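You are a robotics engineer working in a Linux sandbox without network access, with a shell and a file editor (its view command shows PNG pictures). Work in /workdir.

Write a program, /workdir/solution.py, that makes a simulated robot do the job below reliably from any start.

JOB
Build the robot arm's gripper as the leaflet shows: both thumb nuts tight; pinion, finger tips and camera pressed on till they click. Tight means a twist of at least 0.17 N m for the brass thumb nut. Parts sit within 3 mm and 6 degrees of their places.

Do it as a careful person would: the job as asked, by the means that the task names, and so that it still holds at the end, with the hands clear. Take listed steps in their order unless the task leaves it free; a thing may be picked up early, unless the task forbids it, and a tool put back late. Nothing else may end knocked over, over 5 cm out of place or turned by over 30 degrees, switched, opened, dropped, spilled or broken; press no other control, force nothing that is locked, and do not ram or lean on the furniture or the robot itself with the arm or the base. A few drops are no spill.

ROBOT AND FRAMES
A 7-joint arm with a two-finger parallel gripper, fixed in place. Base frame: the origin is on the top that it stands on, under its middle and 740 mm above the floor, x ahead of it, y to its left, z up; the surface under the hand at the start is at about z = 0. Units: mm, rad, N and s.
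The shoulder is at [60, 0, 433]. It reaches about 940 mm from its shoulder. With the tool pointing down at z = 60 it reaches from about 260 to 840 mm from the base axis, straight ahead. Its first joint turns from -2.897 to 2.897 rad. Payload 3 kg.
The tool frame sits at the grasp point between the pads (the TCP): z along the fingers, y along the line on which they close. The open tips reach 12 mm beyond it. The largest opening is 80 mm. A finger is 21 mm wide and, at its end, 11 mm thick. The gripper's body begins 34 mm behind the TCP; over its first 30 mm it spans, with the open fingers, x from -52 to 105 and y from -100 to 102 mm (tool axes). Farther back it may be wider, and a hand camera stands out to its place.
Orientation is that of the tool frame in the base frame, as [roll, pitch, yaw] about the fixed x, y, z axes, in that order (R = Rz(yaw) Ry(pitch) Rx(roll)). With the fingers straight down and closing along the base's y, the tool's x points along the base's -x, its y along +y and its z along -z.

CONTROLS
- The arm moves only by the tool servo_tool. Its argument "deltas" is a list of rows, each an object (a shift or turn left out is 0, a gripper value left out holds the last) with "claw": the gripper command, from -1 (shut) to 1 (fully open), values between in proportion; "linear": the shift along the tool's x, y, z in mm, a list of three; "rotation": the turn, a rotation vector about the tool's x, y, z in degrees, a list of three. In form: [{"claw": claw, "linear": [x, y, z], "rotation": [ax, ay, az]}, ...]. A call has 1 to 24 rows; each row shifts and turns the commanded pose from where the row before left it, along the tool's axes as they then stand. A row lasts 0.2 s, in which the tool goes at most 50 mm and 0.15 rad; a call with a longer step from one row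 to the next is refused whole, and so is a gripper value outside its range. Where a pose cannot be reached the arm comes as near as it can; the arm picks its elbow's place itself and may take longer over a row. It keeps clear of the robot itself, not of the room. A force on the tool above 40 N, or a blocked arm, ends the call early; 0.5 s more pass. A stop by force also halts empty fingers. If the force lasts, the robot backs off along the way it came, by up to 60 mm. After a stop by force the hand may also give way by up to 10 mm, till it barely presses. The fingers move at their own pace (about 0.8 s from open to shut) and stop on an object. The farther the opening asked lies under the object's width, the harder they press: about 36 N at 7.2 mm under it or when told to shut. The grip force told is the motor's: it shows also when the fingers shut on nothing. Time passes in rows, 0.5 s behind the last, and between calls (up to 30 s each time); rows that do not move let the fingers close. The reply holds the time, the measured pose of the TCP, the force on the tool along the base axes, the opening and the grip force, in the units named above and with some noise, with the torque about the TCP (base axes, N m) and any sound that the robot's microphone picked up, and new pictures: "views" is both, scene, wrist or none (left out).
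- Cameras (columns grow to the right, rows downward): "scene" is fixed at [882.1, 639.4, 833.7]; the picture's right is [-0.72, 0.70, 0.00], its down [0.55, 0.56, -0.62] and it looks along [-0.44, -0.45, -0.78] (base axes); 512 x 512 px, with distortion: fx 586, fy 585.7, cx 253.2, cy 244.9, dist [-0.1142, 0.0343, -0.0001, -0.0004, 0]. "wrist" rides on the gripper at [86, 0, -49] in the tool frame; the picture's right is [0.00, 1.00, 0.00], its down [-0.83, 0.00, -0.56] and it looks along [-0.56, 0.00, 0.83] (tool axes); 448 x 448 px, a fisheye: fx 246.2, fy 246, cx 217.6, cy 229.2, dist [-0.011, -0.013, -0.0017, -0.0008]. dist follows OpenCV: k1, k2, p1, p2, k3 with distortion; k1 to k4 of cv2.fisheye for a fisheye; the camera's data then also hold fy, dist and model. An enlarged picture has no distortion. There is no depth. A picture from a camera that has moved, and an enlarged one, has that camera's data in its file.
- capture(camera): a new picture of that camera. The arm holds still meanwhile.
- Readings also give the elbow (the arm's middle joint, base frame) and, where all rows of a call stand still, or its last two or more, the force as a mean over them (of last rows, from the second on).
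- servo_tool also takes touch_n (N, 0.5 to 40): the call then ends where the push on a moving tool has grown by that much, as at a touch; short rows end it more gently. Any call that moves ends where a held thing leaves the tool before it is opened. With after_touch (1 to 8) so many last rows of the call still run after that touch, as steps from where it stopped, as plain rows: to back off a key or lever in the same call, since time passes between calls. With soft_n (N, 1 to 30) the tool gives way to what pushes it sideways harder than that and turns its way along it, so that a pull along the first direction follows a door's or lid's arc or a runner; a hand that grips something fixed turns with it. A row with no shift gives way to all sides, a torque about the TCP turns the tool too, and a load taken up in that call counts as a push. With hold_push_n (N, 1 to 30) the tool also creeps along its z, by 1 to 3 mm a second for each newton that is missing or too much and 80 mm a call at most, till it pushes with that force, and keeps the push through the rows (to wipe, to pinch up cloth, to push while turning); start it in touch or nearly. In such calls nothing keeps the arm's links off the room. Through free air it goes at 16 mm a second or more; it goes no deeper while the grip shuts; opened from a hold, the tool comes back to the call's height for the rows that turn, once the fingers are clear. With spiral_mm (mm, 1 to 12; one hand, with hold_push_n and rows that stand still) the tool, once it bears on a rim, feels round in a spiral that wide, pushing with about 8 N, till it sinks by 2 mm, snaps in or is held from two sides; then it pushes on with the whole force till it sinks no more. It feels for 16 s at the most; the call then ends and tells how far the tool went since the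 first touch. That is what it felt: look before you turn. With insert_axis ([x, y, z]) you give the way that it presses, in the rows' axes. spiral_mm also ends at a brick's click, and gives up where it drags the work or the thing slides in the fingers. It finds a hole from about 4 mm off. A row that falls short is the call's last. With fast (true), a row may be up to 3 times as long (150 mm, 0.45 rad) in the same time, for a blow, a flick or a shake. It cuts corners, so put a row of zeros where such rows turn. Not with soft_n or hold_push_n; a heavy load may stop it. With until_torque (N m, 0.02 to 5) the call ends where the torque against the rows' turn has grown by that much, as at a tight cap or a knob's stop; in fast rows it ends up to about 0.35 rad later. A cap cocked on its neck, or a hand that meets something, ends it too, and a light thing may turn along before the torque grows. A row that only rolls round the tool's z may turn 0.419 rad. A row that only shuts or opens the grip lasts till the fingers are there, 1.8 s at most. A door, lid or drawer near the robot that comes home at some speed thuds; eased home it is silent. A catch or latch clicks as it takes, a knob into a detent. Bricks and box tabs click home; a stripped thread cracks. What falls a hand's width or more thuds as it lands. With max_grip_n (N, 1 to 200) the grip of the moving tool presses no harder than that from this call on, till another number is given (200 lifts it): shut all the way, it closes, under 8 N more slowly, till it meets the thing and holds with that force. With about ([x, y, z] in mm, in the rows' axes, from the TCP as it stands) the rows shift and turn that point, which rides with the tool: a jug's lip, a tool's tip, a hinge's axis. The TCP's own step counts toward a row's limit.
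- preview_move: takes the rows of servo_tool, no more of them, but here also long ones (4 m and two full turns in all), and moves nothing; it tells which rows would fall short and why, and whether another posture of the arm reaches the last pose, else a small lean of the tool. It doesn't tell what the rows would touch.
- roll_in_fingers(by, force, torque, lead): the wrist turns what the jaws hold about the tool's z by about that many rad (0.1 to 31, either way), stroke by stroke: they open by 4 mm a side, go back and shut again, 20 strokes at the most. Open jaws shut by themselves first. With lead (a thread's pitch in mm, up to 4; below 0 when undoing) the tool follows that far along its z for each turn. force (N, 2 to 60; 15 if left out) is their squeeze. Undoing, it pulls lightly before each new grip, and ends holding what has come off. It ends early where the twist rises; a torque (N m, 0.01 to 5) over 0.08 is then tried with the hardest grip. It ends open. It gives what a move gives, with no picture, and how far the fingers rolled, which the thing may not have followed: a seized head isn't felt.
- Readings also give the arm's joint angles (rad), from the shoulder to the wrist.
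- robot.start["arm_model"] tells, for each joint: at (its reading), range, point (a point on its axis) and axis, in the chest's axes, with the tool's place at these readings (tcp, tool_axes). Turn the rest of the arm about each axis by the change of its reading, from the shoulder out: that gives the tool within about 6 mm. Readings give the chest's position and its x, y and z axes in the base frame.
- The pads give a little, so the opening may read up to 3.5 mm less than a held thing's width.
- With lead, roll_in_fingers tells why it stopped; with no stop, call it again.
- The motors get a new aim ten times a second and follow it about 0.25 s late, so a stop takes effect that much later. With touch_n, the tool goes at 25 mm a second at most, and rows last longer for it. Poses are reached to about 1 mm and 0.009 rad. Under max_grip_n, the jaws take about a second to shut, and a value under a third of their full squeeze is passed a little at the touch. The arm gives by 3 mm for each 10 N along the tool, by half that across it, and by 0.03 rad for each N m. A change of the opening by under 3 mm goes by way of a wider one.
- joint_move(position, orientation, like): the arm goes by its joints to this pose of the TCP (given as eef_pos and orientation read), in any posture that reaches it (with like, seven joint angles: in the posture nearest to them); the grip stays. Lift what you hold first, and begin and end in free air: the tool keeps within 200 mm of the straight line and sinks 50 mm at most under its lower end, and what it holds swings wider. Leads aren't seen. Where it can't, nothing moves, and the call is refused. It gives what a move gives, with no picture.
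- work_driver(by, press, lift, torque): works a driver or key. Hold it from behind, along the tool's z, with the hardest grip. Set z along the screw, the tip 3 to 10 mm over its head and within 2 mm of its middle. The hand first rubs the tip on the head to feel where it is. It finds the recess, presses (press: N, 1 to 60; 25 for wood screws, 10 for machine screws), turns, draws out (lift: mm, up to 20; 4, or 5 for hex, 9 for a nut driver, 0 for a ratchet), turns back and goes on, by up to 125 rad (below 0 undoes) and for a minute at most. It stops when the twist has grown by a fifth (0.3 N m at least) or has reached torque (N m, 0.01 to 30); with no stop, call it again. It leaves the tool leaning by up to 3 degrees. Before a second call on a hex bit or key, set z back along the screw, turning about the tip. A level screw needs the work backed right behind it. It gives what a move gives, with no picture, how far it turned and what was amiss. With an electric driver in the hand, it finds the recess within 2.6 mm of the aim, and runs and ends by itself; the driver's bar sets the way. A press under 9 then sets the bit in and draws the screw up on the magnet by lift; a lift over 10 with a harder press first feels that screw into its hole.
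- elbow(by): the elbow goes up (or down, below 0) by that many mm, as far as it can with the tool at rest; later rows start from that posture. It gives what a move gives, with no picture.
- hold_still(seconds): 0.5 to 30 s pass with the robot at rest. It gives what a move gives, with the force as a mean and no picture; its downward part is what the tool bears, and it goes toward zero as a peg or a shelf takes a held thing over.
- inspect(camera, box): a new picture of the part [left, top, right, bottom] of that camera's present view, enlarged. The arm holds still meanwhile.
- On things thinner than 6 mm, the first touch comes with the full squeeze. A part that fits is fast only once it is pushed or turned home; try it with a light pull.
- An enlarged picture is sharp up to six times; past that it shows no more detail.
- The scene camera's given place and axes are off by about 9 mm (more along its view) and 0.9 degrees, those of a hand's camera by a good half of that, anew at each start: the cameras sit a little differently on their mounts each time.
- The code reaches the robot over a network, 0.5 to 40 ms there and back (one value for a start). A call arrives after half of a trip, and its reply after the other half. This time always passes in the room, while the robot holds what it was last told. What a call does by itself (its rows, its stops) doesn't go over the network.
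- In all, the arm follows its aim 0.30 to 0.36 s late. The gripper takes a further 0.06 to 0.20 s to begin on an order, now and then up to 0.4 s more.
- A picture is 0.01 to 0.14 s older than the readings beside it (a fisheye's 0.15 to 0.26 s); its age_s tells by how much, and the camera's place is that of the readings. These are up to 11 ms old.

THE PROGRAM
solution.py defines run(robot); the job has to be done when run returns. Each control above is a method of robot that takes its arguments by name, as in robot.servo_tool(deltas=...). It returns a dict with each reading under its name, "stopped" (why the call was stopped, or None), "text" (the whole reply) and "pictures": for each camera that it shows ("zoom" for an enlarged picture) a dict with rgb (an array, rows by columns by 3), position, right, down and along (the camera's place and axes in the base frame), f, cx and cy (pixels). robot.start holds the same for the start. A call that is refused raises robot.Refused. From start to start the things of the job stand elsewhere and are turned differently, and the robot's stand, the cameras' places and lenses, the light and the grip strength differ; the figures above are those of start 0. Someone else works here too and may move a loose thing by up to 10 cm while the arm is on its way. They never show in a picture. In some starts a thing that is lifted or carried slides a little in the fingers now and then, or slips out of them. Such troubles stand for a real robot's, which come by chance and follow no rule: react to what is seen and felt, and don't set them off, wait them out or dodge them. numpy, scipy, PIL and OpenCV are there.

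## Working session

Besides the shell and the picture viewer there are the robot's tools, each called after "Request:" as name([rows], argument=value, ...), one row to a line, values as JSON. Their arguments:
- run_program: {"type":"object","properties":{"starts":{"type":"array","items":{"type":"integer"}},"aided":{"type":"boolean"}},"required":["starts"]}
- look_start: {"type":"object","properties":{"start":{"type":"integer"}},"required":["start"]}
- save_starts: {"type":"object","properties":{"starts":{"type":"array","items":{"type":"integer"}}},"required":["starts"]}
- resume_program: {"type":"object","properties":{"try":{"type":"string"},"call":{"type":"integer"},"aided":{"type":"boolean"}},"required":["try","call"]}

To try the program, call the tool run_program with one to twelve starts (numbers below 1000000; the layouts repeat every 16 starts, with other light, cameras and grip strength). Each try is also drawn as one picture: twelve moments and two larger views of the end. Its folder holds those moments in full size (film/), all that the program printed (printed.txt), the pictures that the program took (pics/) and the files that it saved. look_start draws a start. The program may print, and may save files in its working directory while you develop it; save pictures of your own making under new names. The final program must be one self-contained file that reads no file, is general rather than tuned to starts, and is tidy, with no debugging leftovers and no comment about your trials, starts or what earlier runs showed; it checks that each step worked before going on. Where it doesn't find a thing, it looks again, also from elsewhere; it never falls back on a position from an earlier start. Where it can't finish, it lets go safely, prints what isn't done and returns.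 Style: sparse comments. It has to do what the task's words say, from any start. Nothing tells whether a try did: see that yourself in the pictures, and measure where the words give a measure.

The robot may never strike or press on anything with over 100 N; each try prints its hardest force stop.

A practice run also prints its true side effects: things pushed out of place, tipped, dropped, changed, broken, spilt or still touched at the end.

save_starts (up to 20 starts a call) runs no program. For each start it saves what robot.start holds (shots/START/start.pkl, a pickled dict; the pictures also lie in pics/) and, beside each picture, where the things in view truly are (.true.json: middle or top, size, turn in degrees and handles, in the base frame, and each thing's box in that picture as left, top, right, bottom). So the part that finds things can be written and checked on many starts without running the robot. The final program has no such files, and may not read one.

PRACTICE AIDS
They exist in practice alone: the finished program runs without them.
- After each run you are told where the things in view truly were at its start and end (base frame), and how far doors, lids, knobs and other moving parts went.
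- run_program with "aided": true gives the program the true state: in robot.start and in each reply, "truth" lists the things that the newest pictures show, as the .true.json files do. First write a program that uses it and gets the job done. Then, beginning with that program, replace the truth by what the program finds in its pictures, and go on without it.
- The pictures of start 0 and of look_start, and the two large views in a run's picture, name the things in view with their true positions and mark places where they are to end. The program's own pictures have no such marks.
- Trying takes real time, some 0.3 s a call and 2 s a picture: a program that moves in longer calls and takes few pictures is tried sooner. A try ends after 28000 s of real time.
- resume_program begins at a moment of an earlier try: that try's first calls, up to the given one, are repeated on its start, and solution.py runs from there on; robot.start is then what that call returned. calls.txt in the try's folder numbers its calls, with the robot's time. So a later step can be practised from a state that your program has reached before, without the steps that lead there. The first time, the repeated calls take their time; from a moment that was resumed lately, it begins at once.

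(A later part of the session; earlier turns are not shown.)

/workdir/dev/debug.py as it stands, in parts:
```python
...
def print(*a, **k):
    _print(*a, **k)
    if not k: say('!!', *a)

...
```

Request:
run_program(starts=[39,43,44,46,34,63], aided=true)

```text
start 39: the program ran to its end; ended at 1624 s after 1162 calls; force stops 3, the hardest at 40 N; side effects: none; picture: runs/042_start39/film.png
truly, at the start (base frame, mm): black gripper servo middle [422.0, 164.0, 23.0], turned 65.0 degrees; blue toothed jaw middle [470.0, 246.0, 29.0], turned -49.0 degrees; blue toothed jaw middle [659.0, 449.0, 29.0], turned 25.0 degrees; grey bridge plate middle [108.0, 169.0, 8.0], turned -6.0 degrees; orange pinion middle [505.0, 504.0, 6.0], turned 14.0 degrees; red finger tip middle [225.0, 111.0, 12.0], turned -78.0 degrees; red finger tip middle [343.0, 32.0, 12.0], turned -142.0 degrees; brass thumb nut middle [227.0, 270.0, 7.0], turned -46.0 degrees; brass thumb nut middle [310.0, 397.0, 7.0], turned -28.0 degrees; green camera middle [240.0, 223.0, 14.0], turned 86.0 degrees; leaflet middle [594.0, 68.0, 133.0], turned -135.0 degrees; tape measure middle [325.0, -297.0, 33.0], turned -111.0 degrees
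truly, at the end (base frame, mm): black gripper servo middle [388.0, 304.0, 30.0], turned 45.0 degrees; blue toothed jaw middle [470.0, 246.0, 29.0], turned -49.0 degrees; blue toothed jaw middle [659.0, 449.0, 29.0], turned 25.0 degrees; grey bridge plate middle [108.0, 169.0, 8.0], turned -6.0 degrees; orange pinion middle [525.0, 425.0, 6.0], turned -22.0 degrees; red finger tip middle [225.0, 111.0, 12.0], turned -78.0 degrees; red finger tip middle [343.0, 32.0, 12.0], turned -142.0 degrees; brass thumb nut middle [227.0, 270.0, 7.0], turned -46.0 degrees; brass thumb nut middle [310.0, 397.0, 7.0], turned -28.0 degrees; green camera middle [240.0, 223.0, 14.0], turned 86.0 degrees; leaflet middle [594.0, 68.0, 133.0], turned -135.0 degrees
Servo: the servo slipped out of the fingers.
Pinion: it has slid in the fingers.
Pinion: it has slid in the fingers.
Pinion: it has slid in the fingers.
Pinion: the pinion slipped out of the fingers.
Pinion: the pinion slipped out of the fingers.
Pinion: it has slid in the fingers.
Pinion: it has slid in the fingers.
Pinion: it has slid in the fingers.
Pinion: it has slid in the fingers.
Pinion: it has slid in the fingers.
Pinion: it has slid in the fingers.
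Pinion: it has slid in the fingers.
Pinion: it has slid in the fingers.
Stopped: the pinion could not be fitted.
Not fitted: pinion, jaw 1, jaw 2, bridge plate, thumb nut 1, thumb nut 2, finger tip 1, finger tip 2, camera.

start 43: the program ran to its end; ended at 943 s after 524 calls; force stops 0; side effects: none; picture: runs/042_start43/film.png
truly, at the start (base frame, mm): black gripper servo middle [645.0, 110.0, 23.0], turned 141.0 degrees; blue toothed jaw middle [739.0, 322.0, 29.0], turned -18.0 degrees; blue toothed jaw middle [767.0, 103.0, 29.0], turned -28.0 degrees; grey bridge plate middle [185.0, 82.0, 8.0], turned -156.0 degrees; orange pinion middle [596.0, 340.0, 6.0], turned -16.0 degrees; red finger tip middle [340.0, 260.0, 12.0], turned 160.0 degrees; red finger tip middle [652.0, 190.0, 12.0], turned -48.0 degrees; brass thumb nut middle [242.0, 269.0, 7.0], turned 152.0 degrees; brass thumb nut middle [498.0, 303.0, 7.0], turned 77.0 degrees; green camera middle [387.0, 220.0, 14.0], turned 8.0 degrees
truly, at the end (base frame, mm): black gripper servo middle [490.0, 190.0, 30.0], turned -180.0 degrees; blue toothed jaw middle [503.0, 202.0, 63.0], turned 0.0 degrees; blue toothed jaw middle [498.0, 179.0, 63.0], turned -180.0 degrees; grey bridge plate middle [500.0, 190.0, 67.0], turned -180.0 degrees; red finger tip middle [463.0, 190.0, 90.0], turned -180.0 degrees; red finger tip middle [539.0, 190.0, 90.0], turned 0.0 degrees; brass thumb nut middle [500.0, 144.0, 71.0], turned 65.0 degrees; brass thumb nut middle [500.0, 236.0, 71.0], turned 137.0 degrees; green camera middle [550.0, 238.0, 48.0], turned 89.0 degrees; leaflet middle [527.0, -67.0, 133.0], turned -180.0 degrees
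Bridge plate: the fingers did not close on the bridge.
The gripper is built.

start 44: the program ran to its end; ended at 874 s after 488 calls; force stops 0; side effects: none; picture: runs/042_start44/film.png
truly, at the start (base frame, mm): black gripper servo middle [640.0, 121.0, 23.0], turned -155.0 degrees; blue toothed jaw middle [747.0, 57.0, 29.0], turned 104.0 degrees; blue toothed jaw middle [758.0, 261.0, 29.0], turned -56.0 degrees; grey bridge plate middle [153.0, 122.0, 8.0], turned -85.0 degrees; orange pinion middle [579.0, 278.0, 6.0], turned 165.0 degrees; red finger tip middle [370.0, 154.0, 12.0], turned 142.0 degrees; red finger tip middle [432.0, 42.0, 12.0], turned -172.0 degrees; brass thumb nut middle [332.0, 201.0, 7.0], turned -17.0 degrees; brass thumb nut middle [347.0, 45.0, 7.0], turned -63.0 degrees; green camera middle [380.0, 237.0, 14.0], turned -140.0 degrees
truly, at the end (base frame, mm): black gripper servo middle [490.0, 140.0, 30.0], turned 180.0 degrees; blue toothed jaw middle [498.0, 128.0, 63.0], turned -180.0 degrees; blue toothed jaw middle [502.0, 152.0, 63.0], turned 0.0 degrees; grey bridge plate middle [501.0, 140.0, 67.0], turned -180.0 degrees; red finger tip middle [462.0, 140.0, 90.0], turned -180.0 degrees; red finger tip middle [538.0, 140.0, 90.0], turned -180.0 degrees; brass thumb nut middle [500.0, 186.0, 71.0], turned 145.0 degrees; brass thumb nut middle [500.0, 94.0, 71.0], turned 43.0 degrees; green camera middle [550.0, 188.0, 48.0], turned 180.0 degrees; leaflet middle [515.0, -139.0, 133.0], turned -179.0 degrees
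Pinion: the pinion is not where it was seen.
The gripper is built.

start 46: the program ran to its end; ended at 1297 s after 652 calls; force stops 1, the hardest at 40 N; side effects: none; picture: runs/042_start46/film.png
truly, at the start (base frame, mm): black gripper servo middle [636.0, 317.0, 23.0], turned -13.0 degrees; blue toothed jaw middle [735.0, 84.0, 29.0], turned -24.0 degrees; blue toothed jaw middle [467.0, 290.0, 29.0], turned -26.0 degrees; grey bridge plate middle [158.0, 179.0, 8.0], turned -145.0 degrees; orange pinion middle [753.0, 214.0, 6.0], turned 113.0 degrees; red finger tip middle [251.0, 347.0, 12.0], turned 43.0 degrees; red finger tip middle [228.0, 270.0, 12.0], turned 170.0 degrees; brass thumb nut middle [379.0, 90.0, 7.0], turned 125.0 degrees; brass thumb nut middle [316.0, 280.0, 7.0], turned 146.0 degrees; green camera middle [313.0, 164.0, 14.0], turned 159.0 degrees; leaflet middle [563.0, -111.0, 133.0], turned 174.0 degrees
truly, at the end (base frame, mm): black gripper servo middle [490.0, 190.0, 30.0], turned 180.0 degrees; blue toothed jaw middle [498.0, 179.0, 63.0], turned 180.0 degrees; blue toothed jaw middle [502.0, 201.0, 63.0], turned 0.0 degrees; grey bridge plate middle [500.0, 190.0, 67.0], turned 180.0 degrees; red finger tip middle [538.0, 190.0, 90.0], turned 0.0 degrees; red finger tip middle [462.0, 190.0, 90.0], turned -180.0 degrees; brass thumb nut middle [500.0, 236.0, 71.0], turned -150.0 degrees; brass thumb nut middle [500.0, 144.0, 71.0], turned 140.0 degrees; green camera middle [550.0, 238.0, 48.0], turned 180.0 degrees; leaflet middle [563.0, -111.0, 133.0], turned 174.0 degrees
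Servo: the servo slipped out of the fingers.
Jaw 1: the jaw slipped out of the fingers.
Finger tip 1: its catch has let go.
Finger tip 2: the tip is not where it was seen.
The gripper is built.

start 34: the program ran to its end; ended at 815 s after 466 calls; force stops 0; side effects: none; picture: runs/042_start34/film.png
truly, at the start (base frame, mm): black gripper servo middle [275.0, 6.0, 23.0], turned -16.0 degrees; blue toothed jaw middle [424.0, 48.0, 29.0], turned -73.0 degrees; blue toothed jaw middle [501.0, 116.0, 29.0], turned -42.0 degrees; grey bridge plate middle [548.0, 506.0, 8.0], turned 74.0 degrees; orange pinion middle [561.0, 226.0, 6.0], turned 172.0 degrees; red finger tip middle [552.0, 155.0, 12.0], turned 26.0 degrees; red finger tip middle [649.0, 411.0, 12.0], turned 97.0 degrees; brass thumb nut middle [625.0, 272.0, 7.0], turned -178.0 degrees; brass thumb nut middle [310.0, 318.0, 7.0], turned -21.0 degrees; green camera middle [581.0, 291.0, 14.0], turned -131.0 degrees; leaflet middle [223.0, 470.0, 133.0], turned 41.0 degrees
truly, at the end (base frame, mm): black gripper servo middle [460.0, 262.0, 30.0], turned 45.0 degrees; blue toothed jaw middle [459.0, 245.0, 63.0], turned -135.0 degrees; blue toothed jaw middle [446.0, 265.0, 63.0], turned 45.0 degrees; grey bridge plate middle [453.0, 255.0, 67.0], turned 45.0 degrees; red finger tip middle [426.0, 228.0, 90.0], turned 45.0 degrees; red finger tip middle [480.0, 282.0, 90.0], turned 45.0 degrees; brass thumb nut middle [485.0, 222.0, 71.0], turned -26.0 degrees; brass thumb nut middle [420.0, 287.0, 71.0], turned 12.0 degrees; green camera middle [451.0, 185.0, 48.0], turned 135.0 degrees; leaflet middle [223.0, 470.0, 133.0], turned 41.0 degrees
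The gripper is built.

start 63: the program ran to its end; ended at 1362 s after 1603 calls; force stops 0; side effects: none; picture: runs/042_start63/film.png
truly, at the start (base frame, mm): black gripper servo middle [100.0, 371.0, 23.0], turned 63.0 degrees; blue toothed jaw middle [402.0, 749.0, 29.0], turned 179.0 degrees; blue toothed jaw middle [536.0, 661.0, 29.0], turned -165.0 degrees; grey bridge plate middle [221.0, 303.0, 8.0], turned -83.0 degrees; orange pinion middle [307.0, 581.0, 6.0], turned 71.0 degrees; red finger tip middle [337.0, 399.0, 12.0], turned 131.0 degrees; red finger tip middle [261.0, 131.0, 12.0], turned -31.0 degrees; brass thumb nut middle [-48.0, 295.0, 7.0], turned 63.0 degrees; brass thumb nut middle [29.0, 337.0, 7.0], turned -124.0 degrees; green camera middle [123.0, 267.0, 14.0], turned -8.0 degrees
truly, at the end (base frame, mm): black gripper servo middle [247.0, 446.0, 30.0], turned -136.0 degrees; blue toothed jaw middle [248.0, 463.0, 63.0], turned 45.0 degrees; blue toothed jaw middle [261.0, 443.0, 63.0], turned -135.0 degrees; grey bridge plate middle [254.0, 453.0, 67.0], turned -135.0 degrees; orange pinion middle [255.0, 453.0, 52.0], turned 89.0 degrees; red finger tip middle [337.0, 399.0, 12.0], turned 131.0 degrees; red finger tip middle [261.0, 131.0, 12.0], turned -31.0 degrees; brass thumb nut middle [-48.0, 221.0, 13.0], turned 100.0 degrees; brass thumb nut middle [222.0, 485.0, 71.0], turned -157.0 degrees; green camera middle [123.0, 267.0, 14.0], turned -8.0 degrees; leaflet middle [529.0, 298.0, 133.0], turned -144.0 degrees
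Thumb nut 1: the nut slipped out of the fingers.
Thumb nut 2: the fingers did not close on the nut.
Thumb nut 2: the fingers did not close on the nut.
Thumb nut 2: the nut slipped out of the fingers.
Stopped: no loose nut was found.
Not fitted: thumb nut 2, finger tip 1, finger tip 2, camera.
```

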